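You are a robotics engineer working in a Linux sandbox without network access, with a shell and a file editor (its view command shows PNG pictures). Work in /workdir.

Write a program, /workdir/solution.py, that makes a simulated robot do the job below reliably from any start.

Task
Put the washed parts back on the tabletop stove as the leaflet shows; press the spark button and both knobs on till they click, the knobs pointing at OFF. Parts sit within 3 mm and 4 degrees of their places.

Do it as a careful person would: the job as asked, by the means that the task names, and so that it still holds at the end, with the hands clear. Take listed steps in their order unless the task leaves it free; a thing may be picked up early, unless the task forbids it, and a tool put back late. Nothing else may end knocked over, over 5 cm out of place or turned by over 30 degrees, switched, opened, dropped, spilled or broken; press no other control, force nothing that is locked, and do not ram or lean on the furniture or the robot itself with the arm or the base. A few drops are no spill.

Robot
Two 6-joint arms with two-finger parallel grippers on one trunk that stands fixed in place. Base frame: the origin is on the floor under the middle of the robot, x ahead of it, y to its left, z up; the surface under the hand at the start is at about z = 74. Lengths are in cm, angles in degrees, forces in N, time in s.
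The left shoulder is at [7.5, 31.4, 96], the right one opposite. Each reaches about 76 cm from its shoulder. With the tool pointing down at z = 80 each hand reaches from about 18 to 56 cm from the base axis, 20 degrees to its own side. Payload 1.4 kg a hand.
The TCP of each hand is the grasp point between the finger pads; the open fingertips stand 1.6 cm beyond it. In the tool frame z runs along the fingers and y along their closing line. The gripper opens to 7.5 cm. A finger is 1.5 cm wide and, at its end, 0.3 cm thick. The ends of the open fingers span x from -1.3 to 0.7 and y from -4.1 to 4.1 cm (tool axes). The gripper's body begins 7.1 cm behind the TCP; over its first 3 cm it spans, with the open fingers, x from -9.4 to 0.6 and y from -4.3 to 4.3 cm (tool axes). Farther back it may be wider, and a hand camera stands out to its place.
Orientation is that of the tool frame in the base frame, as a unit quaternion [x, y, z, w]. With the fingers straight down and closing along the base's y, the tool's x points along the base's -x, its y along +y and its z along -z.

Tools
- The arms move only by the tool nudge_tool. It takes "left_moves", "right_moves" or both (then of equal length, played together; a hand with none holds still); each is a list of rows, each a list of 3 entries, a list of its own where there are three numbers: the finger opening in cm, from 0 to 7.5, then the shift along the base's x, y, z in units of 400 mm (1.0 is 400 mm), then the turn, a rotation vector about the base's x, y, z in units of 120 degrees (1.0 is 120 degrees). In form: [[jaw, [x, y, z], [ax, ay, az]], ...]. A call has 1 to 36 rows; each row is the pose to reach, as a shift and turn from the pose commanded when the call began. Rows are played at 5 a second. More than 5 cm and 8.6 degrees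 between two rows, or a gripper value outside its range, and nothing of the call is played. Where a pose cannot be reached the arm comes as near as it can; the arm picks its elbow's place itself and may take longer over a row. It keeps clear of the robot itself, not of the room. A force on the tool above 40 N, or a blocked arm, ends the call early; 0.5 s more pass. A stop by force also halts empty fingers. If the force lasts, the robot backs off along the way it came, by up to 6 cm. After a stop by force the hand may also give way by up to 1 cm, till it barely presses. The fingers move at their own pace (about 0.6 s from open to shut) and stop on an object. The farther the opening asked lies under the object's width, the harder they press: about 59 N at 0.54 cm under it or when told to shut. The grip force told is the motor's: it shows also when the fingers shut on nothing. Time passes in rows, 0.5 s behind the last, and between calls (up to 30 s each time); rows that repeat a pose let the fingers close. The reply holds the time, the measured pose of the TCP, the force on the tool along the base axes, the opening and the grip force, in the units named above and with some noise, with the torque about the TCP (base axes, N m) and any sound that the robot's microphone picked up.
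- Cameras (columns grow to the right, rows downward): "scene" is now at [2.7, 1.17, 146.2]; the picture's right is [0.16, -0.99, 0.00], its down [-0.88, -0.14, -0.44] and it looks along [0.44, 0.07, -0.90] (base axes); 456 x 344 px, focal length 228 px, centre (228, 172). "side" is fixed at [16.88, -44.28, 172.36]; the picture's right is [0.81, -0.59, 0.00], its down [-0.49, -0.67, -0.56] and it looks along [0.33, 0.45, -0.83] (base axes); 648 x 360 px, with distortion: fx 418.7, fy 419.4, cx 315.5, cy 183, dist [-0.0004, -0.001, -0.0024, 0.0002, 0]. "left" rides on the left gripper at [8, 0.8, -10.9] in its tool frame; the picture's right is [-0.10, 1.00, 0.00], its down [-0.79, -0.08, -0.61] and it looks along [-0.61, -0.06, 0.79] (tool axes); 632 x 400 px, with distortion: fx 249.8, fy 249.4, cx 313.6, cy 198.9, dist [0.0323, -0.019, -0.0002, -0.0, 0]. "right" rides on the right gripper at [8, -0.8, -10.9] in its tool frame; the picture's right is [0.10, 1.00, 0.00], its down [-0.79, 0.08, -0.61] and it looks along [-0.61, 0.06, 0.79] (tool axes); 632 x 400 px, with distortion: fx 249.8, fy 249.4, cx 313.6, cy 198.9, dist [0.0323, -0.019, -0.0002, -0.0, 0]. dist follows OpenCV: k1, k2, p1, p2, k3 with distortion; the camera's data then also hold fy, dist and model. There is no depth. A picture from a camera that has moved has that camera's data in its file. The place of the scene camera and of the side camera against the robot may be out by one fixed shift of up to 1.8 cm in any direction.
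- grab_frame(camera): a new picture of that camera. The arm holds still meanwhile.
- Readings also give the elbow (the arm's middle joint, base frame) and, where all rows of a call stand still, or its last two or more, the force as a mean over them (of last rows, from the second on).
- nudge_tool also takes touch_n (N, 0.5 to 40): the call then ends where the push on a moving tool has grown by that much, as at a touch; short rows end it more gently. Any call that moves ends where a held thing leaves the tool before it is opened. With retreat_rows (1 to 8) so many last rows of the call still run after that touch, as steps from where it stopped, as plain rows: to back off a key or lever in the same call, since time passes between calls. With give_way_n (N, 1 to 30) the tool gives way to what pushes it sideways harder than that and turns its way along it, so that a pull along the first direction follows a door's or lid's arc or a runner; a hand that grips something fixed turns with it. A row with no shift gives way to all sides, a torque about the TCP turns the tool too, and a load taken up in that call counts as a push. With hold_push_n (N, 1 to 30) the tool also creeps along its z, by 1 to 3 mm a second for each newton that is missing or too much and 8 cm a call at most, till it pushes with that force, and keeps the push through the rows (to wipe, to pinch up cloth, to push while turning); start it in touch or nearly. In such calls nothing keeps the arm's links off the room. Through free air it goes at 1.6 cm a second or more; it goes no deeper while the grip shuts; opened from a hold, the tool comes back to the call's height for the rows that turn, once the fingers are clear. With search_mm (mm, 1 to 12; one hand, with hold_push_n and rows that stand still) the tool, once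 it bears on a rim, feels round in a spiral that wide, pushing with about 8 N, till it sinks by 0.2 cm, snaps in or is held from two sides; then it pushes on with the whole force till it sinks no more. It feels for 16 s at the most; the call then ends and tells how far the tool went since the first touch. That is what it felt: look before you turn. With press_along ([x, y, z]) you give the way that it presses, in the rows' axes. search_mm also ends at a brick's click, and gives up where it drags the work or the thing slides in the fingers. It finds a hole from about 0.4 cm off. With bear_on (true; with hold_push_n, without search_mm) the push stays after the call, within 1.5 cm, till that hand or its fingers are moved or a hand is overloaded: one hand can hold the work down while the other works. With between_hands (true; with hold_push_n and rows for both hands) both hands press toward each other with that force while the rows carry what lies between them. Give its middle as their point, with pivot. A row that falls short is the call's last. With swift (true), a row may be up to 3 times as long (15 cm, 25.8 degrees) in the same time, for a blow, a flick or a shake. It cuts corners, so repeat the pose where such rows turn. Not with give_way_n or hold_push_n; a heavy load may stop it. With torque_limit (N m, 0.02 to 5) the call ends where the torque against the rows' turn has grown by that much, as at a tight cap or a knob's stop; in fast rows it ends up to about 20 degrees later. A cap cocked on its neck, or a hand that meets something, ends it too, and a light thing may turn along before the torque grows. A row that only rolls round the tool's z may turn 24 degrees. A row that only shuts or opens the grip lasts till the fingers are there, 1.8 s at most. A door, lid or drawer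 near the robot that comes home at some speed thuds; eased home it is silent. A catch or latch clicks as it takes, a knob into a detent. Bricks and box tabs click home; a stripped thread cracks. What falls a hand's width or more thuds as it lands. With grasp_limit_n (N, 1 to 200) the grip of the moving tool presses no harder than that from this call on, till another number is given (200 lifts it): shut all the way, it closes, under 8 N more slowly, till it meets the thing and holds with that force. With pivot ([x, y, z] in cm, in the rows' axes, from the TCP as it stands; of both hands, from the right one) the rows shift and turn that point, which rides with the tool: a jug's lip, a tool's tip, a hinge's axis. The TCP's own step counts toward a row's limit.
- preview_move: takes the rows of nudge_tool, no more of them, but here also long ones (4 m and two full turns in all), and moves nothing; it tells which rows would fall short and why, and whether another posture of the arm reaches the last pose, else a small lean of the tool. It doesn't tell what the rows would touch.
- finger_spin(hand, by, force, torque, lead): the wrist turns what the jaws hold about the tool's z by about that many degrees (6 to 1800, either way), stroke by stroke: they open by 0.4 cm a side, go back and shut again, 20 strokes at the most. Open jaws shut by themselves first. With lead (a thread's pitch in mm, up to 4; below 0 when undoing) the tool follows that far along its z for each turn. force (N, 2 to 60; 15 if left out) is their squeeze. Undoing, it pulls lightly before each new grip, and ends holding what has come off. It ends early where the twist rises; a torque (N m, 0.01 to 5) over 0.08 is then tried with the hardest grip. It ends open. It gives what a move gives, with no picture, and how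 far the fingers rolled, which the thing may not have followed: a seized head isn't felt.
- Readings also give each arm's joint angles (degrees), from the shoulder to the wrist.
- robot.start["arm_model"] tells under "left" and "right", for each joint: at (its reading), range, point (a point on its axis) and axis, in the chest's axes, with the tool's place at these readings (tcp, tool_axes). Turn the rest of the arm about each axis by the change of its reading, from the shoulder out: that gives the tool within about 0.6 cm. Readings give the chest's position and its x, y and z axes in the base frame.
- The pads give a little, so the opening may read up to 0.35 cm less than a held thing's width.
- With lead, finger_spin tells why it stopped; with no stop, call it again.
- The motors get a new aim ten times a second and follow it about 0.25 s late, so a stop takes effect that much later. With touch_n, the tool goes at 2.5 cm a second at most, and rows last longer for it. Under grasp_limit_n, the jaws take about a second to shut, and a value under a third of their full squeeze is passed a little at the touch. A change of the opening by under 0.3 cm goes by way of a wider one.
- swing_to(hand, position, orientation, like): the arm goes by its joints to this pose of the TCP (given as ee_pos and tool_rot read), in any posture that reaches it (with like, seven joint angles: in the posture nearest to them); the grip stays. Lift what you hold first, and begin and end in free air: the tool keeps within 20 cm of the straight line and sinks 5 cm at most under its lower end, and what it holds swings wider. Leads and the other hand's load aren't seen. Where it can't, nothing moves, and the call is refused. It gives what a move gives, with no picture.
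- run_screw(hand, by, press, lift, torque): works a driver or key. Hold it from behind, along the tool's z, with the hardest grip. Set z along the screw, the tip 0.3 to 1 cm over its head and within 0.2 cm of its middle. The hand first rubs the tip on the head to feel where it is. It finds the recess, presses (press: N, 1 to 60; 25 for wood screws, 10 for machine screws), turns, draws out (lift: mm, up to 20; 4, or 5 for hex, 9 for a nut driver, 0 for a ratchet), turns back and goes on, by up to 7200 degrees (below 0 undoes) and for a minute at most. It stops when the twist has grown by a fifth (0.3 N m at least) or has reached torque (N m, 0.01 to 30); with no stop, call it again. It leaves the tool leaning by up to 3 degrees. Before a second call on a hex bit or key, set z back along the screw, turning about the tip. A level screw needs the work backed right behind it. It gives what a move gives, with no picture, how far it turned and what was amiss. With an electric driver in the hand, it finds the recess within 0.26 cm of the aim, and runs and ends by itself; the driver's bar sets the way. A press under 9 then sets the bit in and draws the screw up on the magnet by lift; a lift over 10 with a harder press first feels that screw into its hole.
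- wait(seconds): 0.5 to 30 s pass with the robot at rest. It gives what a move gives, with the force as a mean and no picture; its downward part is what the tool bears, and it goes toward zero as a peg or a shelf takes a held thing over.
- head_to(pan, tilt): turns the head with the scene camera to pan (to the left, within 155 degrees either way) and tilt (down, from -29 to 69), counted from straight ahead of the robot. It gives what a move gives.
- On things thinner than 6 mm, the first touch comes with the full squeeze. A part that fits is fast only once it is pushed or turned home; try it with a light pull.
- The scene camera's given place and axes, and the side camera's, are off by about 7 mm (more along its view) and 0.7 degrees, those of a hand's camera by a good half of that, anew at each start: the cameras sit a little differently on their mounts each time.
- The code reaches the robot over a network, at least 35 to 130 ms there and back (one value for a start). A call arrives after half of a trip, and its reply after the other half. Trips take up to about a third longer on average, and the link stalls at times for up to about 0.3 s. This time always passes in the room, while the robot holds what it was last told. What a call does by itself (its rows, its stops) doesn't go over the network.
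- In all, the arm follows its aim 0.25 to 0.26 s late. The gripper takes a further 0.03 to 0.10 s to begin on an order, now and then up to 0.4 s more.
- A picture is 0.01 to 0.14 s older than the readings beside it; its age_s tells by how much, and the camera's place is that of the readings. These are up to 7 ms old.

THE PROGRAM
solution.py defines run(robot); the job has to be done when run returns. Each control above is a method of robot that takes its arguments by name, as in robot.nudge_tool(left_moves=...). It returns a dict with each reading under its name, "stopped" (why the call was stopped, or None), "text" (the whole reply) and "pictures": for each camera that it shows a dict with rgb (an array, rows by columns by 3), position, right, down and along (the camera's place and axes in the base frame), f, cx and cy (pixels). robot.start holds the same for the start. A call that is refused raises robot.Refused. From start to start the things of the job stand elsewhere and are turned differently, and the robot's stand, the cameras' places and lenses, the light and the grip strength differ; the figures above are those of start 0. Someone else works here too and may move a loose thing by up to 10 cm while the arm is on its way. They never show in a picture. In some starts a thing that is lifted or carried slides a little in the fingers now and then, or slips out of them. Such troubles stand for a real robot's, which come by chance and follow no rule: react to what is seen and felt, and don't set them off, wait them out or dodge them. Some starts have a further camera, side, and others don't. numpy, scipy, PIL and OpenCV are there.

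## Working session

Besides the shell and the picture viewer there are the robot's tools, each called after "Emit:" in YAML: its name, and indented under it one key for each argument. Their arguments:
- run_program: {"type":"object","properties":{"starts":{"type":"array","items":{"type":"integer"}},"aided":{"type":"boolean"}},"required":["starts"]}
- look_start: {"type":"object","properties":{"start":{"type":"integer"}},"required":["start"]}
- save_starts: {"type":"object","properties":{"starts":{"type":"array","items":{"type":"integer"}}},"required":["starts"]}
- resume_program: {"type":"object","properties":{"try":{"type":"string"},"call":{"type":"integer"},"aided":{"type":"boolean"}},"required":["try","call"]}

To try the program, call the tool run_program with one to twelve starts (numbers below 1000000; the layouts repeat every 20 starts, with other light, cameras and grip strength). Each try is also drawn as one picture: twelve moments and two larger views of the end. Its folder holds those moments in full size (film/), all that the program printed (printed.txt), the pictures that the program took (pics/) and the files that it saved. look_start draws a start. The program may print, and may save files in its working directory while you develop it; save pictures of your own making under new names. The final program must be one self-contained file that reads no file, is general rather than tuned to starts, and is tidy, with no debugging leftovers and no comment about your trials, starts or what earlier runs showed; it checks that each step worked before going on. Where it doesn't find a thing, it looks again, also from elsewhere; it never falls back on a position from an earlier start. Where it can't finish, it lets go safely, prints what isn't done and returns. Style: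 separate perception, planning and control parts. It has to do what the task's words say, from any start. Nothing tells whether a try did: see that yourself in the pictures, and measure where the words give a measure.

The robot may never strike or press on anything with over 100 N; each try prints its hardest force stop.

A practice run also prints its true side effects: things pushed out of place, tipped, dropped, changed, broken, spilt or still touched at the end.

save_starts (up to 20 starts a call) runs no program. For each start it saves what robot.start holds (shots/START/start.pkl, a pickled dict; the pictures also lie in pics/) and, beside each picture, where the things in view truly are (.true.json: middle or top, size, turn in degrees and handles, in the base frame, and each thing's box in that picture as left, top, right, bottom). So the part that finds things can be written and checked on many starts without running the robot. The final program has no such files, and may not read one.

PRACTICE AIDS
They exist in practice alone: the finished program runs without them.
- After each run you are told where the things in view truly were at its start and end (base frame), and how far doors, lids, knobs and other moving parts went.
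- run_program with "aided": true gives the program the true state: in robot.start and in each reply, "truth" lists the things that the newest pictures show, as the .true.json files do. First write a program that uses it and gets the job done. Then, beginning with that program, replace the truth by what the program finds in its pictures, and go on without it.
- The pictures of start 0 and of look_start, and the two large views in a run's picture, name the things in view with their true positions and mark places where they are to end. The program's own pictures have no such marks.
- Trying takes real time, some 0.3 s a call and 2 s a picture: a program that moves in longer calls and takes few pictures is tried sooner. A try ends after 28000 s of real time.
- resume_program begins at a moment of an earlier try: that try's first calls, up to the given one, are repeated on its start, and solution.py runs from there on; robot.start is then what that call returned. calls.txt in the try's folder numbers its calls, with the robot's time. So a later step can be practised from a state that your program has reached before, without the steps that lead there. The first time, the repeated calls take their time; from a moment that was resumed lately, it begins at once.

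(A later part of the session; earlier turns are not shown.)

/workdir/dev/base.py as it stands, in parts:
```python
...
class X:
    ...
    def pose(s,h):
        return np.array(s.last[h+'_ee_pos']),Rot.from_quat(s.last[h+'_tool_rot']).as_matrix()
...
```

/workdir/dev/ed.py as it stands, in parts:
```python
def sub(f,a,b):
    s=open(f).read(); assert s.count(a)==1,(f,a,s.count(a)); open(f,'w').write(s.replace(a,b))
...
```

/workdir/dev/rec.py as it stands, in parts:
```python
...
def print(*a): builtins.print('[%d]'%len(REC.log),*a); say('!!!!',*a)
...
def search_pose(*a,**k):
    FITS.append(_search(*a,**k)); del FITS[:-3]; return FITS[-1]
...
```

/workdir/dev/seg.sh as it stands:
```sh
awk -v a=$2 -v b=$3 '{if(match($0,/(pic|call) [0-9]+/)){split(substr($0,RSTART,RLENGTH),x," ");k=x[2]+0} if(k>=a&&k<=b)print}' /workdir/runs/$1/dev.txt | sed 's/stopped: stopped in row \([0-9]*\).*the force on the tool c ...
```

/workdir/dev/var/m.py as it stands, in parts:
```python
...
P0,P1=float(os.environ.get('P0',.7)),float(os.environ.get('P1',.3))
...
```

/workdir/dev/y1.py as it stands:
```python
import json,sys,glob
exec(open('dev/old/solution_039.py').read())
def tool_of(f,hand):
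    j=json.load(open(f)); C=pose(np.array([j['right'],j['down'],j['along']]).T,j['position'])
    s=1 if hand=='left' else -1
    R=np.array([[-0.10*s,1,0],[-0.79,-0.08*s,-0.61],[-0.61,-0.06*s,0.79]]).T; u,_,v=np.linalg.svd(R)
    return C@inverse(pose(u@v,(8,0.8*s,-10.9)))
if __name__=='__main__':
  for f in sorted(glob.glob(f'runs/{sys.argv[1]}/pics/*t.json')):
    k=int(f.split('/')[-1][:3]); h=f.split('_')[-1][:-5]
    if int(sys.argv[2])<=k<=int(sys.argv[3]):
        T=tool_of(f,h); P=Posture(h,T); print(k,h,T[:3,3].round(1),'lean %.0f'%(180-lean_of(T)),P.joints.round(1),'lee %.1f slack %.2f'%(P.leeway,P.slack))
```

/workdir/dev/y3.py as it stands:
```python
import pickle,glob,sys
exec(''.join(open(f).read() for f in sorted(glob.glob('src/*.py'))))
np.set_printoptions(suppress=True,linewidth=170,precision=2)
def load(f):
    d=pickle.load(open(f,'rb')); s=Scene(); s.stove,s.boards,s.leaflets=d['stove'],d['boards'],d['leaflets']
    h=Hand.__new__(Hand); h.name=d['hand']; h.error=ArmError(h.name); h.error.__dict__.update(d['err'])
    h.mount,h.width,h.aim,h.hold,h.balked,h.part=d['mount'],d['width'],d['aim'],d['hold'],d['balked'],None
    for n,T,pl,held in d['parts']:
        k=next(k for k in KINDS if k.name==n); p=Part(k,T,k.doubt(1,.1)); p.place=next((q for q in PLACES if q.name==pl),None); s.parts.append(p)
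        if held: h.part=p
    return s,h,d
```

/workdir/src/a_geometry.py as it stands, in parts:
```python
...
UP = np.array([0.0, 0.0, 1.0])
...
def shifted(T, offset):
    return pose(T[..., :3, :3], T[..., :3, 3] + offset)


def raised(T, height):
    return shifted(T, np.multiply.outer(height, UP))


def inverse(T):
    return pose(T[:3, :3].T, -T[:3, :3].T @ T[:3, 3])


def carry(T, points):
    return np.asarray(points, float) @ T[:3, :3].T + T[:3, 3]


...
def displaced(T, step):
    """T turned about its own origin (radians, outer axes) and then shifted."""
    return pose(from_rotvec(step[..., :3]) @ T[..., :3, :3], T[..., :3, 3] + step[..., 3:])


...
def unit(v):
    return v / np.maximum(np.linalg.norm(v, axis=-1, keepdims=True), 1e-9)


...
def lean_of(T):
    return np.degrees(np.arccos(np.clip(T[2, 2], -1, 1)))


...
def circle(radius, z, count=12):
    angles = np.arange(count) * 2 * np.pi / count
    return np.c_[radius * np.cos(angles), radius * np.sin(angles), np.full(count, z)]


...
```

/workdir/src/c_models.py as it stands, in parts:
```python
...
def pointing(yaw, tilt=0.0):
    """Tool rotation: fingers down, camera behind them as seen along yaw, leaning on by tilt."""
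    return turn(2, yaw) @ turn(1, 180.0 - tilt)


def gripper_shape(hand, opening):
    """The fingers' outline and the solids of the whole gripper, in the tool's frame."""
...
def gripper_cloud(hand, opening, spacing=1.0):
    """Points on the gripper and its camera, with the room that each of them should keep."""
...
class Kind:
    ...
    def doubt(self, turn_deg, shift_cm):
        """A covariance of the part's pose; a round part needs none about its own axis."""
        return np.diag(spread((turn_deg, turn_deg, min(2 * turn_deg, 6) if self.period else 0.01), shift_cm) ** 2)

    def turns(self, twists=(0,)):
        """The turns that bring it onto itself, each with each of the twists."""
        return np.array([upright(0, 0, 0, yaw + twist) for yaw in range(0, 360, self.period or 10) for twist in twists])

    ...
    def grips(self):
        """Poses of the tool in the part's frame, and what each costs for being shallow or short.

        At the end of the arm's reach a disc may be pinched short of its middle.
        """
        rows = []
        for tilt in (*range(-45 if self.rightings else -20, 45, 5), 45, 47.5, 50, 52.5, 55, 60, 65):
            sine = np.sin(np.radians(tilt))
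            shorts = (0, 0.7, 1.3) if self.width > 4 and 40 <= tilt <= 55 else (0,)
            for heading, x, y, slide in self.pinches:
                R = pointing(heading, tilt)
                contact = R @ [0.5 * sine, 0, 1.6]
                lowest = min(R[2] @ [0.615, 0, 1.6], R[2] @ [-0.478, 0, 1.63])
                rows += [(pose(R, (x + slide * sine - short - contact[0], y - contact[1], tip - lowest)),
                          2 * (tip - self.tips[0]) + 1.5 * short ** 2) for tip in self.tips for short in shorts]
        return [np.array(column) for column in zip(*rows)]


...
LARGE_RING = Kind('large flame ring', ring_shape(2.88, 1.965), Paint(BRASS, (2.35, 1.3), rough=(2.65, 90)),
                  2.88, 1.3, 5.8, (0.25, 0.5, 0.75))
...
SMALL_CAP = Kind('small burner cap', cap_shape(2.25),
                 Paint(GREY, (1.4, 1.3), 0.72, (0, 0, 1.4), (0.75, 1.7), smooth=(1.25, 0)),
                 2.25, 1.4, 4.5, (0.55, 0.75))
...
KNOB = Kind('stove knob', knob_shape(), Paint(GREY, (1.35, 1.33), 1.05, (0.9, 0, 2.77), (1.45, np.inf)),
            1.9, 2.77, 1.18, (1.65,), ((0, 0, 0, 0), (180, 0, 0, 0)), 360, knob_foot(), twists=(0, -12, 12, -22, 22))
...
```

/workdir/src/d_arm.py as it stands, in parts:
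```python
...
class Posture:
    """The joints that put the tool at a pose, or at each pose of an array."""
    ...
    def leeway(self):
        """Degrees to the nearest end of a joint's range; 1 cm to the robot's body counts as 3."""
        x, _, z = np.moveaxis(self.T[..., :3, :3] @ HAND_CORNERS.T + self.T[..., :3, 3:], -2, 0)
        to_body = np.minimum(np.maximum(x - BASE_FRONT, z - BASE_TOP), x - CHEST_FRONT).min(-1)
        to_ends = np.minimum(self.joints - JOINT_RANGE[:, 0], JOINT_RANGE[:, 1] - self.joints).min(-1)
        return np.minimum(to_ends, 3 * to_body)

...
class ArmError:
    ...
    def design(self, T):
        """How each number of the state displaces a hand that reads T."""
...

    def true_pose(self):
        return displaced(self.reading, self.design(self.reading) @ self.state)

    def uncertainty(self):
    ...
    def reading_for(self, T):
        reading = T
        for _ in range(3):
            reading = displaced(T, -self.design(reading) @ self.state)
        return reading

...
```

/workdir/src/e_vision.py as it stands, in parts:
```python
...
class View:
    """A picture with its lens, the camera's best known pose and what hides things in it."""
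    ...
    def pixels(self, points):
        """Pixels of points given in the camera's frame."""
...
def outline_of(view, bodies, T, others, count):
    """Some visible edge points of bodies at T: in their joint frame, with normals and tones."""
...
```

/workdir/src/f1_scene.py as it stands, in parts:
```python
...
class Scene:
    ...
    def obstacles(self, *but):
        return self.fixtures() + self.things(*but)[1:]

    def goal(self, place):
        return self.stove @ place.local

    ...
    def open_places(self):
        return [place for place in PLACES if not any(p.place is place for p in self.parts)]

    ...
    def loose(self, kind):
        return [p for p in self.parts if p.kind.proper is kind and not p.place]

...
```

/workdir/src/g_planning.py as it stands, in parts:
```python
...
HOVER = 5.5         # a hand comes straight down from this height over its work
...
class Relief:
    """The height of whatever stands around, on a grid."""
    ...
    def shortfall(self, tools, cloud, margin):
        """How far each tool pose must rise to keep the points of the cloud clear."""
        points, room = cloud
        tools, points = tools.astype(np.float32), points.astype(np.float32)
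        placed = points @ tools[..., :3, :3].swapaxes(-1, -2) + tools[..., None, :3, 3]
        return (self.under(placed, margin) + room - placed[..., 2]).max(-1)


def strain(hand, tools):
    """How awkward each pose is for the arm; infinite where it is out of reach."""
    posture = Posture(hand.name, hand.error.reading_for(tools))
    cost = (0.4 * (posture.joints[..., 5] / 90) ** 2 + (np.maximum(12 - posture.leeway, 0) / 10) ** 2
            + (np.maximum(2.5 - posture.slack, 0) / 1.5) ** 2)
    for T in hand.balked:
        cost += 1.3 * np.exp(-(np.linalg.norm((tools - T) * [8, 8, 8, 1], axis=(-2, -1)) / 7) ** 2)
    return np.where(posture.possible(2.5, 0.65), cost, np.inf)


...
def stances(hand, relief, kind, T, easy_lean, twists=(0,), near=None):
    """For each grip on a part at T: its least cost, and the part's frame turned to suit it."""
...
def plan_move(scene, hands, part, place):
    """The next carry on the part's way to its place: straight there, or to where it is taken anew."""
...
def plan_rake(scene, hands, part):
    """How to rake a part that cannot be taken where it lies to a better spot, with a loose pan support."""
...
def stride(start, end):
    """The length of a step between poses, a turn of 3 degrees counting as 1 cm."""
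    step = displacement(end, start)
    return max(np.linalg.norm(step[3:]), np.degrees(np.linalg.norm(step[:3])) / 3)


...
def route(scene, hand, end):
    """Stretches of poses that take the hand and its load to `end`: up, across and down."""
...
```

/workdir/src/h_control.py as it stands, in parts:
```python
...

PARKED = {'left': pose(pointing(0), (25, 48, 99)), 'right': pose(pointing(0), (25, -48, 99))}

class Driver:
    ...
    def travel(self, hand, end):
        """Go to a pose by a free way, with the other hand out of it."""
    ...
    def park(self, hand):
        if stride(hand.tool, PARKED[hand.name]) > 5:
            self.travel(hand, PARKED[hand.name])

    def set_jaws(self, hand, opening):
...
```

```bash
cd /workdir && sh dev/seg.sh 040_start1043 220 240 | cut -c1-190; grep -n "== left large flame" -A22 runs/040_start1036/dev.txt | cut -c1-190
```

```text
pic 222 l 0.73/3776 | urner cap 0.98,0.98/243 [ 0.2 -0.0  0.0 | 0.04 -0.04  0.01] at 49.32 28.14 83.69 l0.2 y0.1 TRUE [49.0, 27.5] y-110.0 t0 z83.7 
     misfit 0.05 0.01 0.2
== right small burner cap right cost 3.5 lean 30 twist 20 from [60.  -7.4 74.6] direct
pic 226 r 0.79/483 | urner cap 0.96,0.96/198 [-0.4  0.0  0.0 |-0.04  0.07  0.01] at 59.92 -7.35 74.63 l0.4 y0.0 TRUE [59.6, -8.0] y-103.0 t0 z74.6 
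pic 228 r 0.85/347 | urner cap 0.83,0.83/197 [ 0.1 -0.3  0.0 |-0.01  0.11  0.04] at 59.92 -7.25 74.66 l0.3 y0.0 TRUE [59.6, -8.0] y-103.0 t0 z74.6 
   call 229 right {'touch_n': 10} F [0.6, 0.5, 1.0] w 6.26 
pic 230 r 0.92/307 | urner cap 0.73,0.73/197 [ 0.2 -0.3  0.0 |-0.00  0.01 -0.00] at 59.91 -7.23 74.66 l0.5 y0.0 TRUE [59.6, -8.0] y-103.0 t0 z74.6 
   jaws 0.0 -> 4.31
pic 233 r 0.84/360 | urner cap 0.98,0.98/164 [ 0.5 -0.5  0.0 | 0.07  0.11  0.14] at 59.81 -7.25 76.64 l0.5 y20.0 TRUE [59.4, -8.0] y-103.0 t1 z76.5 
!!!! the small burner cap cannot be put down as it is held; trying again
!!!! the small burner cap cannot be put down as it is held; trying again
pic 237 r 0.90/760 | urner cap 0.98,0.98/164 [ 0.0  0.1  0.0 |-0.00 -0.00  0.00] at 58.18 -6.87 76.86 l0.3 y69.8 TRUE [57.8, -7.5] y-53.0 t1 z76.8 
   call 238 right {'touch_n': 8} F [2.4, 1.0, 0.1] w 4.31 
   jaws 6.3 -> 6.29
135:== left large flame ring right cost 9.2 lean 52 twist 20 from [ 72.6 -16.5  73.9] [41.2  3.5 80.6]
136-   pic 127 t197 r loc 0.00/0 [ 0.0  0.0  0.0 | 0.00  0.00  0.00] no stove
137-     trk lame ring 0.89,0.89/439 [-0.0 -0.7  0.0 |-0.13  0.26  0.08] at 72.43 -16.20 74.01 l0.3 y0.0 TRUE [73.9, -16.8] y160.0 t0 z74.0 
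138-   pic 129 t199 r loc 0.00/0 [ 0.0  0.0  0.0 | 0.00  0.00  0.00] no stove
139-     trk lame ring 0.87,0.87/312 [ 0.1 -0.2  0.0 | 0.09 -0.21  0.03] at 72.51 -16.41 74.05 l0.2 y0.0 TRUE [73.9, -16.8] y160.0 t0 z74.0 
140-   call 130 right {'touch_n': 10} F [2.2, 0.1, 0.9] w 7.5 stopped: None heard None
141-   pic 131 t200 r loc 0.00/0 [ 0.0  0.0  0.0 | 0.00  0.00  0.00] no stove
142-     trk lame ring 0.89,0.89/296 [ 0.1 -0.0  0.0 | 0.02 -0.05 -0.01] at 72.53 -16.46 74.04 l0.2 y0.0 TRUE [73.9, -16.8] y160.0 t0 z74.0 
143-   jaws 0.0 -> 5.54
144-   pic 136 t204 r loc 0.00/0 [ 0.0  0.0  0.0 | 0.00  0.00  0.00] no stove
145-     trk lame ring 0.90,0.90/287 [-2.5  1.9  0.0 |-0.19  0.12  0.16] at 71.78 -16.39 76.04 l3.5 y30.1 TRUE [73.6, -16.8] y161.0 t1 z75.9 
146-   pic 139 t210 r loc 0.85/1819 [ 0.1 -0.1  0.0 | 0.08  0.05  0.11] 
147-     trk lame ring 0.76,0.90/259 [ 3.4 -1.3 -0.0 | 0.69  0.28  0.12] at 41.72 3.42 82.71 l3.0 y40.3 TRUE [42.9, 2.9] y171.0 t2 z82.5 
148-   call 140 right {'touch_n': 8} F [-0.4, -0.8, -1.2] w 5.54 stopped: None heard None
149-   jaws 7.5 -> 7.5
150-   pic 143 t216 r loc 0.85/2503 [-0.0  0.0 -0.2 | 0.08 -0.11 -0.07] 
151-     trk lame ring 0.95,0.95/401 [ 0.0  0.0  0.0 |-0.10 -0.38 -0.03] at 41.06 3.14 80.57 l0.0 y40.0 TRUE [42.4, 2.8] y171.0 t0 z80.6 
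152:== left large flame ring left cost 0.7 lean 15 twist -90 from [41.1  3.1 80.6] direct
153-   pic 148 t228 l loc 0.74/1939 [ 0.3 -0.0  0.1 | 0.06  0.07 -0.11] 
154-     trk lame ring 0.79,0.79/459 [ 0.6  0.5  0.0 |-0.09 -0.04  0.06] at 40.97 3.11 80.63 l0.8 y40.0 TRUE [42.4, 2.8] y171.0 t0 z80.6 
155-   pic 150 t231 l loc 0.76/1485 [ 0.0 -0.1  0.0 | 0.03  0.04 -0.01] 
156-     trk lame ring 0.76,0.76/495 [-0.1 -0.1 -0.0 |-0.00  0.01  0.01] at 40.97 3.12 80.65 l0.7 y40.0 TRUE [42.4, 2.8] y171.0 t0 z80.6 
157-   call 151 left {'touch_n': 10} F [0.2, 0.3, 0.3] w 7.42 stopped: None heard None
158-   pic 152 t232 l loc 0.75/1276 [ 0.0  0.0  0.0 | 0.01 -0.00 -0.00] 
159-     trk lame ring 0.77,0.77/514 [-0.2 -0.0  0.0 | 0.01 -0.02 -0.02] at 40.98 3.10 80.62 l0.6 y40.0 TRUE [42.4, 2.8] y171.0 t0 z80.6 
160-   jaws 0.0 -> 5.59
161-   pic 155 t235 l loc 0.80/1303 [ 0.1  0.0  0.0 |-0.02  0.01 -0.10] 
162-     trk lame ring 0.93,0.93/467 [-0.7 -0.3  0.0 | 0.00 -0.09  0.01] at 40.89 3.09 82.74 l0.6 y-50.0 TRUE [42.2, 2.9] y171.0 t0 z82.7 
163-   pic 157 t238 l loc 0.80/3170 [ 0.0  0.1  0.2 |-0.07  0.20 -0.12] 
164-     trk lame ring 0.95,0.95/467 [-0.1  0.4 -0.0 |-0.02  0.01  0.02] at 52.22 17.95 88.34 l0.7 y-9.7 TRUE [53.7, 17.6] y-149.0 t0 z88.3 
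165-   pic 159 t241 l loc 0.76/3092 [-0.1 -0.0  0.1 | 0.02  0.01  0.07] 
166-     trk lame ring 0.93,0.93/466 [ 0.0 -0.1  0.0 | 0.01 -0.01 -0.01] at 52.59 17.87 84.38 l0.3 y-9.6 TRUE [54.1, 17.6] y-149.0 t1 z84.4 
167-   call 161 left {'touch_n': 8} F [1.2, -0.4, 2.5] w 5.59 stopped: None heard None
168-   pic 162 t244 l loc 0.74/3169 [-0.0  0.0 -0.0 |-0.04 -0.07 -0.01] 
169-     trk lame ring 0.88,0.88/388 [-0.0  0.4  0.0 |-0.01  0.01  0.01] at 52.59 17.88 83.01 l0.2 y-9.5 TRUE [54.1, 17.6] y-149.0 t0 z83.0 
170-   jaws 7.5 -> 7.5
171-   pic 165 t248 l loc 0.76/3437 [ 0.0 -0.0 -0.0 |-0.01  0.02 -0.02] 
172-     trk lame ring 0.81,0.81/403 [ 0.2  0.7  0.0 |-0.02  0.04  0.18] at 52.52 17.89 83.12 l0.7 y-9.6 TRUE [54.1, 17.6] y-149.0 t0 z83.0 
173-     misfit 0.04 0.18 0.7
174-== right small flame ring left cost 3.1 lean 30 twist 10 from [54.  34.6 74.6] direct
```

```bash
cd /workdir && export OMP_NUM_THREADS=1; python - <<'E'
exec(open('dev/y3.py').read())
s,h,d=load('runs/040_start1043/dump_drop_234.pkl')
kind=h.part.kind; relief=Relief(s.obstacles(h.part))
for lift in (0,.5):
    fr=raised(d['goal'],lift)@kind.turns(); T=fr@inverse(h.hold)
    P=Posture(h.name,h.error.reading_for(T)); Q=Posture(h.name,h.error.reading_for(raised(T,HOVER)))
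    i=np.argsort(-P.slack)[:5]
    print(P.slack[i],Q.slack[i],P.leeway[i],relief.shortfall(T[i],gripper_cloud(h.name,kind.opening),0.4))
print('1036')
s,h,d=load('runs/040_start1036/dump_plan_126.pkl')
p=s.loose(LARGE_RING)[0]; relief=Relief(s.obstacles(p))
c,fr=stances(h,relief,p.kind,p.pose,35)
g,w=p.kind.grips
for i in np.argsort(c)[:14]:
    T=fr[i]@g[i]; P=Posture(h.name,h.error.reading_for(T)); Q=Posture(h.name,h.error.reading_for(raised(T,HOVER)))
    print('%.2f w%.2f lean %.1f tip'%(c[i],w[i],180-lean_of(T)),carry(g[i],[0,0,1.6]),'slack %.2f %.2f'%(P.slack,Q.slack))
import time; t=time.time()
try:
    m=plan_rake(s,[h],p); print('rake',m.cost,m.stroke,time.time()-t)
except Mishap as e: print(e,time.time()-t)
E
grep -H "^== .*lean \(4[5-9]\|5\|6\)" runs/0[2-4]*/dev.txt | grep -v RAKE | grep "ring\|cap\|head" | awk '{for(i=1;i<=NF;i++) if($i=="cost" && $(i+1)>7) print}' | cut -c1-150 | tail -40; grep -l "did not shut" runs/*/printed.txt | tr '\n' ' '
```

```text
[2.2  2.12 2.   1.79 1.55] [ 0.46  0.39  0.27  0.06 -0.17] [42.29 41.77 40.88 39.27 37.41] [-2.72 -2.75 -2.72 -2.72 -2.72]
[2.06 1.99 1.87 1.65 1.42] [ 0.28  0.21  0.09 -0.13 -0.36] [41.2  40.67 39.77 38.11 36.22] [-3.22 -3.25 -3.22 -3.22 -3.22]
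1036
4.36 w1.23 lean 51.7 tip [-0.46  0.    0.99] slack 1.77 1.69
4.78 w1.73 lean 51.7 tip [-0.46  0.    1.24] slack 1.78 1.67
4.79 w0.50 lean 51.7 tip [0.24 0.   0.99] slack 1.08 1.00
5.02 w0.73 lean 49.2 tip [-0.45  0.    0.72] slack 0.94 0.80
5.21 w1.00 lean 51.7 tip [0.24 0.   1.24] slack 1.09 0.98
5.41 w1.23 lean 49.2 tip [-0.45  0.    0.97] slack 0.94 0.78
5.63 w2.54 lean 49.2 tip [-1.05  0.    0.72] slack 1.53 1.39
5.75 w3.04 lean 51.7 tip [-1.06  0.    0.99] slack 2.36 2.28
5.81 w1.73 lean 49.2 tip [-0.45  0.    1.22] slack 0.95 0.76
6.02 w3.04 lean 49.2 tip [-1.05  0.    0.97] slack 1.54 1.37
6.14 w3.54 lean 51.7 tip [-1.06  0.    1.24] slack 2.37 2.26
6.41 w3.54 lean 49.2 tip [-1.05  0.    1.22] slack 1.54 1.35
inf w0.00 lean 20.7 tip [-0.16  0.    0.44] slack -28.56 -28.79
inf w0.50 lean 20.7 tip [-0.16  0.    0.69] slack -28.56 -28.81
rake 6.192075875424331 [-5.89 -2.75  0.  ] 34.260098934173584
runs/021_start110/dev.txt:== right small burner head right cost 10.6 lean 47 twist 10 from [ 71.7 -11.   74.1] direct
runs/021_start110/dev.txt:== right small burner head right cost 11.9 lean 48 twist 10 from [ 71.8 -10.9  74. ] direct
runs/021_start110/dev.txt:== right small burner head right cost 13.1 lean 48 twist 10 from [ 71.8 -10.9  74. ] direct
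runs/021_start110/dev.txt:== right small burner head right cost 15.0 lean 48 twist 10 from [ 71.8 -10.9  74. ] direct
runs/021_start110/dev.txt:== right small burner head right cost 11.5 lean 45 twist 0 from [ 71.7 -24.6  74.1] direct
runs/021_start50/dev.txt:== right small burner head right cost 9.9 lean 47 twist 10 from [ 71.3 -12.6  74. ] direct
runs/021_start50/dev.txt:== right small burner head right cost 11.5 lean 50 twist 10 from [ 71.5 -12.5  74. ] direct
runs/021_start70/dev.txt:== right small burner head right cost 9.7 lean 48 twist 0 from [ 72.5 -13.4  74.1] direct
runs/021_start70/dev.txt:== right small burner head right cost 11.3 lean 52 twist 40 from [ 72.6 -13.4  74. ] [44.1  3.3 80.6]
runs/021_start90/dev.txt:== right small burner head right cost 10.7 lean 48 twist 10 from [ 72.1 -12.1  74. ] direct
runs/021_start90/dev.txt:== right small burner head right cost 11.7 lean 52 twist 40 from [ 72.  -12.2  74. ] [43.1 13.4 80.6]
runs/025_start110/dev.txt:== right small burner head right cost 10.0 lean 48 twist 10 from [ 72.  -11.1  74.1] direct
runs/025_start150/dev.txt:== right small burner head right cost 9.4 lean 47 twist 10 from [ 73.6 -13.5  74. ] direct
runs/025_start70/dev.txt:== right small burner head right cost 10.3 lean 48 twist 0 from [ 72.5 -13.5  74.1] direct
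runs/025_start76/dev.txt:== left large flame ring right cost 9.4 lean 52 twist 20 from [ 74.6 -15.7  74. ] [43.3  4.5 80.6]
runs/025_start90/dev.txt:== right small burner head right cost 10.7 lean 48 twist 10 from [ 72.  -10.4  74.1] direct
runs/025_start90/dev.txt:== right small burner head right cost 13.4 lean 48 twist 10 from [ 72.1 -10.4  74. ] direct
runs/026_start130/dev.txt:== right small burner head right cost 7.8 lean 47 twist 0 from [ 70.4 -15.   74.2] direct
runs/026_start190/dev.txt:== right small burner head right cost 7.1 lean 47 twist 10 from [ 72.  -17.1  74. ] direct
runs/026_start210/dev.txt:== right small burner head right cost 8.1 lean 50 twist 20 from [ 71.3 -15.2  74. ] direct
runs/026_start50/dev.txt:== right small burner head right cost 8.4 lean 47 twist 10 from [ 71.3 -14.5  74. ] direct
runs/026_start90/dev.txt:== right small burner head right cost 7.3 lean 50 twist 20 from [ 72.2 -14.4  74. ] direct
runs/026_start96/dev.txt:== left large flame ring right cost 9.4 lean 52 twist 20 from [ 73.2 -17.5  74. ] [41.9  2.6 80.6]
runs/030_start1/dev.txt:== right small burner cap right cost 8.3 lean 5 twist 0 from [ 24.7 -17.8  74.6] [32.6  3.4 80.6]
runs/030_start12/dev.txt:== right small flame ring left cost 7.1 lean 46 twist -170 from [42.3  4.1 80.5] [44.5 13.3 83.1]
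runs/030_start12/dev.txt:== right small flame ring left cost inf lean 46 twist 0 from [42.2  4.2 79.9] [44.3  2.8 83.1]
runs/030_start3/dev.txt:== right small burner head right cost 10.8 lean 50 twist 10 from [ 71.9 -12.4  73.9] [38.1  4.2 80.6]
runs/030_start3/dev.txt:== left large flame ring left cost 7.1 lean 5 twist 0 from [46.4 54.2 74.7] [38.1 33.2 80.6]
runs/030_start9/dev.txt:== right small burner head right cost 9.6 lean 45 twist 0 from [ 72.  -28.7  73.9] [ 38.4 -12.8  80.6]
runs/031_start11/dev.txt:== right small flame ring left cost 7.2 lean 45 twist 80 from [33.3 22.2 80.5] [33.9 19.9 83.1]
runs/031_start16/dev.txt:== left large flame ring right cost 9.4 lean 52 twist 20 from [ 74.  -17.2  74. ] [42.8  3.3 80.6]
runs/031_start16/dev.txt:== left large flame ring right cost 11.4 lean 52 twist 20 from [ 73.6 -17.1  74. ] [42.8  3.3 80.6]
runs/032_start16/dev.txt:== left large flame ring right cost 9.8 lean 50 twist 20 from [ 74.2 -17.1  74. ] [42.8  3.3 80.6]
runs/040_start1036/dev.txt:== left large flame ring right cost 9.2 lean 52 twist 20 from [ 72.6 -16.5  73.9] [41.2  3.5 80.6]
runs/010_start34/printed.txt runs/032_start14/printed.txt runs/035_start1026/printed.txt runs/039_start1036/printed.txt 
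```

```bash
cd /workdir && export OMP_NUM_THREADS=1; python dev/y1.py 040_start1036 150 175; grep -H "RAKE" runs/*/dev.txt | cut -c1-150 | tail -30; for r in runs/*start10[01]6 runs/*start1036; do echo $r; head -3 $r/printed.txt; done
```

```text
152 right [ 73.1 -17.2  81.2] lean 52 [ 9.4 74.4 37.2 17.3 97.8 -7.7] lee 35.2 slack 1.08
154 right [ 72.5 -17.5  77.7] lean 52 [  7.5  76.6  40.8  12.7 106.8 -15.3] lee 38.8 slack 1.43
156 right [ 72.6 -17.7  75.9] lean 52 [  7.3  78.9  40.3  10.8 106.9 -15.4] lee 38.3 slack 1.37
161 right [ 72.2 -17.8  77.5] lean 52 [  7.1  76.   42.3  12.4 107.6 -15.4] lee 40.3 slack 1.59
165 right [41.6  1.5 83.9] lean 55 [ 41.7  25.4 125.3 -25.2  89.    0.9] lee 36.4 slack 22.55
169 right [41.2  1.8 87.6] lean 53 [ 43.1  19.7 121.4 -13.8  87.    0.7] lee 35.0 slack 21.13
175 left [42.7  3.3 88.2] lean 14 [-35.5  40.   72.   54.6  84.6  15.8] lee 33.4 slack 6.53
runs/021_start110/dev.txt:== RAKE right [ -0. -11.   0.] cost 12.1 tilt 60 lean 60 pick 47 slack 2.58
runs/021_start110/dev.txt:== RAKE right [  0.7 -15.    0. ] cost 16.3 tilt 50 lean 46 pick 52 slack 3.66
runs/021_start50/dev.txt:== RAKE right [ -0. -11.   0.] cost 12.0 tilt 60 lean 60 pick 48 slack 3.00
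runs/021_start70/dev.txt:== RAKE right [ -0. -13.   0.] cost 12.3 tilt 60 lean 60 pick 48 slack 2.80
runs/021_start90/dev.txt:== RAKE right [ -0. -13.   0.] cost 12.4 tilt 60 lean 60 pick 50 slack 3.09
runs/025_start110/dev.txt:== RAKE right [ -0. -11.   0.] cost 12.1 tilt 60 lean 60 pick 47 slack 2.44
runs/025_start150/dev.txt:== RAKE right [ -0. -13.   0.] cost 12.2 tilt 60 lean 60 pick 47 slack 2.70
runs/025_start50/dev.txt:== RAKE right [ 1.2 -8.9  0. ] cost 12.5 tilt 70 lean 65 pick 40 slack 3.21
runs/025_start70/dev.txt:== RAKE right [ -0. -13.   0.] cost 12.2 tilt 60 lean 60 pick 48 slack 2.86
runs/025_start90/dev.txt:== RAKE right [ -0. -11.   0.] cost 11.2 tilt 60 lean 60 pick 50 slack 3.15
runs/025_start90/dev.txt:== RAKE right [ -0. -11.   0.] cost 11.5 tilt 60 lean 60 pick 50 slack 3.12
runs/026_start130/dev.txt:== RAKE right [ -2.2 -12.3   0. ] cost 17.3 tilt 55 lean 62 pick 60 slack 3.41
runs/026_start170/dev.txt:== RAKE right [ -1.4 -16.4   0. ] cost 14.1 tilt 65 lean 67 pick 65 slack 2.56
runs/026_start190/dev.txt:== RAKE right [ -0.  -16.5   0. ] cost 15.1 tilt 80 lean 59 pick 60 slack 2.40
runs/026_start190/dev.txt:== RAKE right [-0.8 -9.5  0. ] cost 14.9 tilt 85 lean 61 pick 65 slack 2.86
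runs/026_start210/dev.txt:== RAKE right [ -1.3 -14.4   0. ] cost 14.2 tilt 65 lean 64 pick 55 slack 2.37
runs/026_start50/dev.txt:== RAKE right [ -1.3 -14.4   0. ] cost 14.8 tilt 65 lean 54 pick 65 slack 2.95
runs/026_start50/dev.txt:== RAKE right [-1.9 -7.2  0. ] cost 17.9 tilt 85 lean 61 pick 65 slack 4.85
runs/026_start90/dev.txt:== RAKE right [ -1.4 -15.4   0. ] cost 12.9 tilt 60 lean 62 pick 55 slack 2.36
runs/028_start1006
the large flame ring has slipped from the fingers; trying again
the small burner cap has slipped from the fingers; trying again
the right small burner cap does not sit right; trying again
runs/033_start1016
the stove knob has slipped from the fingers; trying again
All parts are in their places.
runs/039_start1036
the fingers did not shut on the large flame ring; trying again
the large flame ring is out of reach; trying again
the large flame ring is out of reach; trying again
runs/040_start1036
[231] 
                                           ~~~~~~~~~^^^^^^^^^^^^^^^^^^^^^^^^^^^^^
  File "solution.py", line 2372, in fill
```

```bash
cd /workdir && export OMP_NUM_THREADS=1; python - <<'E'
exec(open('dev/y3.py').read())
import json
from PIL import Image
L=pickle.load(open('runs/040_start1036/log.pkl','rb'))
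n=L[131]['note']; T=n['fits'][-1][4]
for run in ('040','039'):
    f=f'runs/{run}_start1036/pics/156_right.'
    p=json.load(open(f+'json')); p['rgb']=np.array(Image.open(f+'png').convert('RGB')); v=View(p); v.camera=n['camera']; v.screens=[(gripper_shape('right',7.5),inverse(n['mount']))]
    fit=search_pose(v,[(LARGE_RING.shape,pose())],T,LARGE_RING.doubt(1,.6),[])
    tip=carry(n['tool'],[[0.615,0,1.6],[-0.478,0,1.63]])-fit.pose[:3,3]; fw=unit(n['tool'][:3,2]*[1,1,0])
    print(run,fit.support,'along',tip@fw,'side',tip@np.cross(UP,fw),'z',tip[:,2])
for k in (132,133,134,135): print(L[k]['tag'],L[k].get('right_grip_width'),L[k].get('right_grip_force'),L[k].get('right_wrist_force'))
E
for r in 025_start76 026_start96 031_start16 032_start16; do grep -A11 "== left large flame ring right cost" runs/$r/dev.txt | grep "trk\|jaws" | sed -n 3,5p | cut -c1-150; done; python - <<'E'
import cv2,numpy as np
ims=[cv2.resize(cv2.imread(f'/workdir/runs/{r}_start1036/pics/156_right.png')[110:230,210:420],None,fx=3,fy=3,interpolation=cv2.INTER_CUBIC) for r in ('039','040')]
cv2.imwrite('/workdir/v/a.png',np.hstack(ims))
E
```

```text
040 0.8956755790261021 along [-1.01 -0.32] side [0.08 0.09] z [0.72 1.56]
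039 0.8487769857246887 along [-1.74 -1.05] side [0.2  0.21] z [1.03 1.88]
nudge_tool 7.5 0.0 [2.9, 0.2, 0.6]
nudge_tool 7.5 0.0 [3.7, 0.8, -2.2]
nudge_tool 5.54 50.7 [1.9, 0.7, -0.2]
nudge_tool 5.54 51.1 [1.5, 1.1, -1.8]
     trk lame ring 0.88,0.88/288 [ 0.1  0.0  0.0 | 0.01 -0.01 -0.03] at 74.50 -15.62 73.98 l0.1 y0.0 TRUE [73.9, -16.8] y160.0 t0 z74.0 
   jaws 0.0 -> 5.54
     trk lame ring 0.89,0.89/279 [-0.6  0.6  0.0 |-0.05 -0.01 -0.03] at 74.11 -15.73 75.76 l1.8 y19.9 TRUE [73.6, -16.8] y156.0 t1 z75.6 
     trk lame ring 0.86,0.86/297 [ 0.1 -0.0 -0.0 | 0.02  0.02  0.04] at 73.03 -17.35 74.03 l0.0 y0.0 TRUE [73.9, -16.8] y160.0 t0 z74.0 
   jaws 0.0 -> 5.53
     trk lame ring 0.90,0.90/289 [-0.6  0.3  0.0 |-0.03 -0.01 -0.00] at 72.62 -17.51 75.70 l1.7 y19.9 TRUE [73.6, -16.8] y157.0 t1 z75.5 
     trk lame ring 0.84,0.84/290 [ 0.1  0.0  0.0 |-0.01 -0.03 -0.04] at 73.99 -16.93 73.93 l0.2 y0.0 TRUE [73.9, -16.8] y160.0 t0 z74.0 
   jaws 0.0 -> 5.51
     trk lame ring 0.92,0.92/282 [-0.6  0.1  0.0 | 0.01 -0.12  0.05] at 73.64 -17.13 75.78 l1.2 y19.8 TRUE [73.7, -16.9] y156.0 t1 z75.6 
     trk lame ring 0.88,0.88/290 [ 0.1  0.0  0.0 |-0.02 -0.03 -0.17] at 74.04 -17.11 73.80 l0.1 y0.0 TRUE [73.9, -16.8] y160.0 t0 z74.0 
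   jaws 0.0 -> 5.55
     trk lame ring 0.94,0.94/280 [-0.2 -0.4  0.0 | 0.11  0.07  0.17] at 73.79 -17.09 75.89 l0.6 y20.0 TRUE [73.5, -16.9] y160.0 t1 z75.7 
```

View /workdir/v/a.png

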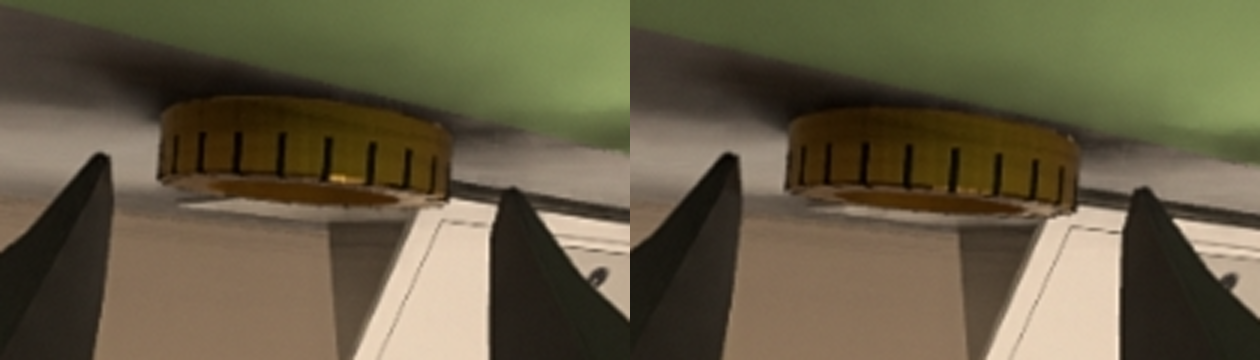

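```bash
cd /workdir && export OMP_NUM_THREADS=1; python - <<'E'
exec(open('dev/ed.py').read())
sub('src/d_arm.py','''    def true_pose(self):
        return displaced(self.reading, self.design(self.reading) @ self.state)
''','''    def pose_for(self, reading):
        return displaced(reading, self.design(reading) @ self.state)

    def true_pose(self):
        return self.pose_for(self.reading)
''')
sub('src/h_control.py','''        if stride(hand.tool, PARKED[hand.name]) > 5:
            self.travel(hand, PARKED[hand.name])
''','''        if stride(hand.error.reading, PARKED[hand.name]) > 5:
            self.travel(hand, hand.error.pose_for(PARKED[hand.name]))
''')
sub('src/h_control.py',"'right': pose(pointing(0), (25, -48, 99))}","'right': pose(pointing(0), (25, -48, 99))}    # as read")
sub('src/g_planning.py','''            + (np.maximum(2.5 - posture.slack, 0) / 1.5) ** 2)
''','''            + (np.maximum(2.5 - posture.slack, 0) / 1.5) ** 2 + (np.maximum(1.2 - posture.slack, 0) / 0.3) ** 2)
''')
sub('src/c_models.py','shorts = (0, 0.7, 1.3)','shorts = (0, 0.35, 0.7, 1.3)')
sub('src/c_models.py','2 * (tip - self.tips[0]) + 1.5 * short ** 2)','2 * (tip - self.tips[0] + short) + short ** 4)')
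E
awk 'length>120' src/*.py; python - <<'E'
exec(open('dev/y3.py').read())
s,h,d=load('runs/040_start1044/dump_route_20.pkl')
print(len(route(s,h,h.error.pose_for(PARKED['right']))), Posture('right',PARKED['right']).leeway)
s,h,d=load('runs/040_start1043/dump_plan_223.pkl')
m=plan_move(s,[h],s.loose(SMALL_CAP)[0],s.open_places()[0]); print(m.cost,180-lean_of(m.pick),bool(m.place),Posture(h.name,h.error.reading_for(raised(m.goal@m.grip,HOVER))).slack)
s,h,d=load('runs/040_start1036/dump_plan_126.pkl')
p=s.loose(LARGE_RING)[0]; relief=Relief(s.obstacles(p)); P0=p.pose
for dx in (0,.4,.8,1.2,1.6,2):
  p.pose=shifted(P0,np.array([dx,0,0]))
  c,fr=stances(h,relief,p.kind,p.pose,35)
  g,w=p.kind.grips
  for i in np.argsort(c)[:2]:
    T=fr[i]@g[i]; P=Posture(h.name,h.error.reading_for(T)); Q=Posture(h.name,h.error.reading_for(raised(T,HOVER)))
    print(dx,'%.2f w%.2f lean %.1f tip'%(c[i],w[i],180-lean_of(T)),carry(g[i],[0,0,1.6]),'slack %.2f %.2f'%(P.slack,Q.slack))
E
grep -n "does not go home" runs/038_start14/printed.txt; sh dev/seg.sh 038_start14 330 372 | cut -c1-170
```

```text
3 10.099758090388946
3.5867478840461864 34.852344548587865 True 3.0278197065518526
0 4.83 w1.22 lean 51.7 tip [-0.11  0.    0.99] slack 1.43 1.34
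0 5.25 w1.72 lean 51.7 tip [-0.11  0.    1.24] slack 1.43 1.32
0.4 5.85 w2.14 lean 51.7 tip [-0.46  0.    0.99] slack 1.38 1.29
0.4 6.26 w2.64 lean 51.7 tip [-0.46  0.    1.24] slack 1.38 1.27
0.8 7.94 w2.14 lean 51.7 tip [-0.46  0.    0.99] slack 0.98 0.89
0.8 8.44 w2.64 lean 51.7 tip [-0.46  0.    1.24] slack 0.98 0.87
1.2 10.16 w5.96 lean 51.7 tip [-1.06  0.    0.99] slack 1.17 1.09
1.2 10.60 w6.46 lean 51.7 tip [-1.06  0.    1.24] slack 1.18 1.07
1.6 15.02 w5.96 lean 51.7 tip [-1.06  0.    0.99] slack 0.77 0.69
1.6 15.55 w6.46 lean 51.7 tip [-1.06  0.    1.24] slack 0.78 0.67
2 inf w0.00 lean 20.7 tip [-0.16  0.    0.44] slack -30.53 -30.76
2 inf w0.50 lean 20.7 tip [-0.16  0.    0.69] slack -30.53 -30.78
2:[409] the left stove knob does not go home; trying again
3:[492] the left stove knob does not go home; trying again
pic 330 l 0.89/263 | tove knob 0.74,0.74/317 [ 0.0 -0.1 -0.2 | 0.04  0.02  0.03] at 28.03 35.93 74.44 l1.3 y-102.6 TRUE [28.9, 36.0] y167.0 t0 z74.6 
   jaws 0.0 -> 1.08
pic 333 l 0.72/751 DIS | tove knob 0.66,0.79/248 [-6.1  2.1  0.0 |-0.20 -0.58 -0.54] at 27.86 35.33 76.29 l5.4 y-102.7 TRUE [28.9, 36.0] y167.0 t0 z77.0 
pic 335 l 0.85/2817 | tove knob 0.76,0.84/232 [ 0.0 -0.3  0.2 | 0.00  0.00  0.01] at 35.74 17.62 86.16 l0.6 y0.3 TRUE [35.9, 17.6] y-90.0 t5 z86.7 
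pic 337 l 0.86/2810 | tove knob 0.75,0.75/232 [ 0.1 -0.2 -0.0 | 0.01  0.00  0.01] at 35.66 17.60 82.49 l0.2 y0.5 TRUE [35.8, 17.6] y-90.0 t6 z83.0 
   call 339 left {'touch_n': 8} F [-0.8, 0.5, 0.3] w 1.08 TOUCH 6 None
pic 340 l 0.84/2744 | tove knob 0.75,0.75/232 [ 0.1 -0.1  0.1 |-0.00  0.01 -0.00] at 35.62 17.52 81.16 l0.4 y0.6 TRUE [35.7, 17.5] y-90.0 t6 z81.7 
   call 341 left {'hold_push_n': 8} F [1.6, -0.1, 8.5] w 1.08 
   call 342 left {'hold_push_n': 14} F [1.5, -0.5, 11.2] w 1.08 
   call 343 left {'hold_push_n': 22} F [5.6, 0.0, 22.2] w 1.08 
pic 346 l 0.85/2779 | tove knob 0.72,0.72/232 [ 0.0 -0.1  0.1 | 0.01  0.00  0.01] at 35.83 17.42 81.18 l0.3 y0.8 TRUE [36.0, 17.4] y-90.0 t6 z81.7 
pic 348 l 0.86/2767 | tove knob 0.72,0.72/232 [-0.0 -0.1  0.0 | 0.01 -0.00  0.03] at 35.99 17.48 81.49 l0.9 y0.5 TRUE [36.1, 17.4] y-90.0 t6 z82.0 
pic 350 l 0.86/2838 | tove knob 0.74,0.74/232 [-0.0 -0.1  0.0 |-0.00 -0.00 -0.00] at 35.87 17.49 81.79 l0.6 y0.5 TRUE [36.0, 17.5] y-90.0 t6 z82.3 
   call 355 left {'touch_n': 8} F [0.5, 0.0, 0.9] w 1.08 TOUCH 6 None
pic 356 l 0.84/2719 | tove knob 0.75,0.75/232 [ 0.0 -0.0  0.0 |-0.01  0.00 -0.00] at 35.53 17.51 81.18 l0.3 y0.6 TRUE [35.7, 17.5] y-90.0 t7 z81.7 
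   call 357 left {'hold_push_n': 8} F [1.5, 0.5, 7.6] w 1.07 
   call 358 left {'hold_push_n': 14} F [4.3, 0.0, 14.9] w 1.07 
   call 359 left {'hold_push_n': 22} F [4.5, -0.1, 20.4] w 1.07 
pic 362 l 0.86/2777 | tove knob 0.73,0.73/233 [-0.0 -0.1  0.0 | 0.01  0.00  0.02] at 36.12 17.47 81.36 l0.4 y0.5 TRUE [36.3, 17.4] y-90.0 t6 z81.8 
pic 364 l 0.86/2795 | tove knob 0.72,0.72/233 [ 0.1 -0.0  0.1 |-0.01  0.00 -0.00] at 36.24 17.47 81.40 l0.7 y0.5 TRUE [36.4, 17.4] y-90.0 t6 z81.9 
pic 366 l 0.85/2804 | tove knob 0.71,0.71/232 [-0.0 -0.0  0.0 | 0.00 -0.00 -0.00] at 36.13 17.53 81.75 l0.7 y0.4 TRUE [36.3, 17.5] y-90.0 t6 z82.2 
   call 371 left {'touch_n': 8} F [0.8, -0.1, 1.6] w 1.07 TOUCH 6 None
pic 372 l 0.85/2752 | tove knob 0.74,0.74/233 [ 0.1 -0.1 -0.0 | 0.00  0.00  0.00] at 35.92 17.56 81.15 l0.3 y0.3 TRUE [36.1, 17.5] y-90.0 t7 z81.6 
```

```bash
cd /workdir && export OMP_NUM_THREADS=1; sh dev/seg.sh 038_start14 322 331 | cut -c1-170; sh dev/seg.sh 038_start14 490 560 | grep -v "call\|touch" | cut -c1-170 | head -30; ls dev | tr '\n' ' '; python - <<'E'
exec(open('dev/y3.py').read())
L=pickle.load(open('runs/038_start14/log.pkl','rb'))
ims=[]
for k in (328,330,333,335):
    n=L[k]['note']; p=dict(L[k]['pictures']['left']); p['rgb']=cv2.imdecode(p['rgb'],1); v=View(p); v.camera=n['camera']; T=n['fits'][-1][4]
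    v.screens=[(gripper_shape('left',n['width']),inverse(n['mount']))]
    pts,_,_=outline_of(v,[(KNOB.shape,pose())],T,[],200); px=v.pixels(carry(inverse(v.camera)@T,pts)); c=px.mean(0).astype(int)
    im=cv2.resize(p['rgb'][c[1]-50:c[1]+50,c[0]-50:c[0]+50,::-1],None,fx=3,fy=3,interpolation=cv2.INTER_CUBIC); im=(255*(im/255.)**.6).astype(np.uint8); b=im.copy()
    for q in px: cv2.circle(b,tuple(((q-c+50.5)*3).astype(int)),1,(0,0,255),-1)
    ims.append(np.vstack([im,b]))
cv2.imwrite('v/a.png',np.hstack(ims))
E
```

```text
pic 322 r 0.82/2895 | n support 0.90,0.90/1022 [-0.1 -0.0 -0.2 |-0.09 -0.05  0.04] at 48.52 -1.40 80.94 l0.1 y-134.6 TRUE [48.9, -1.5] y90.0 t0 z80.9 
     misfit 0.10 0.04 0.2
== left stove knob left cost 1.0 lean 5 twist 0 from [28.1 36.  74.6] direct
pic 326 l 0.70/2088 | tove knob 0.75,0.77/294 [ 0.5  0.4  0.9 |-0.07 -0.05 -0.10] at 28.00 35.97 74.49 l0.7 y-101.7 TRUE [28.9, 36.0] y167.0 t0 z74.6 
pic 328 l 0.72/771 DIS | tove knob 0.75,0.75/335 [ 0.5  0.1 -0.6 |-0.01 -0.05 -0.09] at 28.00 35.92 74.40 l1.3 y-102.4 TRUE [28.9, 36.0] y167.0 t0 z74.6 
   call 329 left {'touch_n': 10} F [-1.5, 0.6, 1.7] w 2.98 
pic 330 l 0.89/263 | tove knob 0.74,0.74/317 [ 0.0 -0.1 -0.2 | 0.04  0.02  0.03] at 28.03 35.93 74.44 l1.3 y-102.6 TRUE [28.9, 36.0] y167.0 t0 z74.6 
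   jaws 0.0 -> 1.08
!!!! the left stove knob does not go home; trying again
pic 494 l 0.85/3619 | tove knob 0.77,0.81/237 [-0.2 -0.0 -0.0 | 0.01 -0.01 -0.01] at 37.41 12.73 81.81 l1.0 y-0.4 TRUE [37.5, 12.7] y-91.0 t6 z82.2 
   jaws 2.98 -> 3.01
pic 498 l 0.89/3316 | tove knob 0.86,0.86/307 [-0.1 -0.3 -1.0 |-0.35  0.03 -0.07] at 36.63 12.82 80.53 l0.4 y-0.4 TRUE [37.2, 12.8] y-91.0 t0 z80.6 
pic 500 l 0.83/4467 | n support 0.89,0.89/972 [-0.4 -0.2 -0.1 |-0.00 -0.05  0.03] at 48.47 17.59 80.97 l0.2 y135.5 TRUE [49.1, 17.4] y180.0 t0 z80.9 
     misfit 0.10 0.07 0.2
pic 502 l 0.88/4944 | n support 0.92,0.92/1634 [ 0.1 -0.0  0.1 | 0.00  0.02  0.01] at 48.52 -1.38 80.94 l0.1 y-134.5 TRUE [48.9, -1.5] y90.0 t0 z80.9 
     misfit 0.09 0.04 0.1
== left stove knob left cost 3.8 lean 20 twist 0 from [36.6 12.8 80.5] direct
pic 504 l 0.82/3940 | tove knob 0.90,0.90/325 [-0.3 -0.1 -1.6 | 0.02 -0.01  0.05] at 36.66 12.81 80.58 l0.6 y-2.0 TRUE [37.2, 12.8] y-91.0 t0 z80.6 
pic 506 l 0.80/3514 | tove knob 0.91,0.91/325 [-0.1  0.0 -0.2 | 0.00 -0.00  0.02] at 36.66 12.80 80.60 l0.6 y-2.2 TRUE [37.2, 12.8] y-91.0 t0 z80.6 
pic 508 l 0.81/3235 | tove knob 0.88,0.88/310 [-0.1 -0.1 -0.3 |-0.01 -0.01  0.01] at 36.65 12.80 80.61 l0.7 y-2.6 TRUE [37.2, 12.8] y-91.0 t0 z80.6 
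   jaws 0.0 -> 1.11
pic 511 l 0.81/3587 | tove knob 0.85,0.85/251 [-0.4 -0.2 -0.7 | 0.05 -0.03  0.02] at 36.58 12.84 82.84 l0.9 y-3.3 TRUE [37.1, 12.8] y-92.0 t0 z82.8 
pic 513 l 0.81/3091 | tove knob 0.79,0.82/251 [-0.0 -0.1  0.1 |-0.00  0.00  0.01] at 35.68 17.55 86.16 l0.2 y0.6 TRUE [36.2, 17.5] y-89.0 t1 z86.1 
pic 515 l 0.80/2934 | tove knob 0.86,0.86/251 [-0.1  0.1 -0.0 |-0.01 -0.00  0.00] at 35.60 17.57 82.63 l0.1 y0.6 TRUE [36.2, 17.5] y-89.0 t1 z82.6 
pic 518 l 0.81/2728 | tove knob 0.90,0.90/249 [-0.1  0.1  0.0 |-0.02  0.00  0.01] at 35.64 17.53 80.64 l0.1 y0.5 TRUE [36.2, 17.5] y-89.0 t1 z80.6 
   jaws 2.98 -> 2.98
pic 522 l 0.79/3364 | tove knob 0.90,0.90/319 [-0.6 -0.3 -0.8 | 0.04  0.00 -0.00] at 35.63 17.53 80.63 l0.6 y-0.2 TRUE [36.2, 17.5] y-89.0 t0 z80.6 
     misfit 0.04 -0.00 0.8
== right stove knob right cost 0.7 lean 5 twist 0 from [ 34.1 -16.8  74.6] direct
pic 525 r 0.80/3256 | tove knob 0.91,0.91/297 [-0.1  0.4  1.9 | 0.05  0.06 -0.13] at 34.14 -16.70 74.50 l0.4 y109.6 TRUE [34.4, -16.7] y18.0 t0 z74.6 
pic 527 r 0.79/2158 | tove knob 0.89,0.89/328 [-0.0 -0.1 -0.2 | 0.00  0.00  0.03] at 34.14 -16.69 74.53 l0.4 y109.5 TRUE [34.4, -16.7] y18.0 t0 z74.6 
pic 529 r 0.74/1407 | tove knob 0.82,0.82/303 [-0.0  0.1  0.0 |-0.01  0.00  0.01] at 34.13 -16.69 74.53 l0.5 y109.5 TRUE [34.4, -16.7] y18.0 t0 z74.6 
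   jaws 0.0 -> 1.11
pic 533 r 0.78/2296 | tove knob 0.80,0.83/235 [ 1.0  1.1  0.7 |-0.05  0.17  0.01] at 34.07 -16.65 76.86 l1.8 y110.4 TRUE [34.4, -16.7] y19.0 t1 z76.9 
!!!! forced drop of stove knob; trying again
   LOSE stove knob [ 34.1 -16.6  76.9] 8
   jaws 2.98 -> 3.01
pic 538 r 0.90/1065
FP.pkl FP2.pkl aid.py ba.py ba0.py base.py bb.py c1.py c2.py c3.py calls.py chains crop.py cv.py d1.py d2.py d3.py d4.py d5.py d6.py d7.py e1.py e2.py e3.py ed.py el.py f0.py f1.py g1.py g2.py h1.py k1.py k2.py k3.py kobs.pkl ld.py lint.py lu.py m1.py mk.sh mkchains.py mont.py mv.py o1.pkl o2.pkl o3.pkl old p1.py p2.py p3.py pic.py plan0.py pm.py pm_10.pkl pr1.py pr2.py pr3.py pr4.py pr5.py pr6.py r1.py r10.py r11.py r12.py r13.py r14.py r2.py r3.py r4.py r5.py r6.py r7.py r8.py r9.py rec.py redcrop.py rings.py rp.out rp.py s1.py s2.py s3.py s4.py s44.py s45.py s5.py s6.py s7.py seg.sh sf.py st.py st8.py t1.py t2.py t3.py t4.py t_dist.py t_drop.py t_drop2.py t_dump.py t_fall.py t_flip.py t_knob.py t_let.py t_tip.py u1.py u2.py u3.py u4.py u5.py u6.py u7.py u8.py u9.py var w1.py w2.py w3.py w4.py w5.py w6.py w7.py w8.py w9.py w9s.py x1.py x2.py x3.py x4.py x5.py x6.py x7.py y1.py y2.py y3.py 
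```

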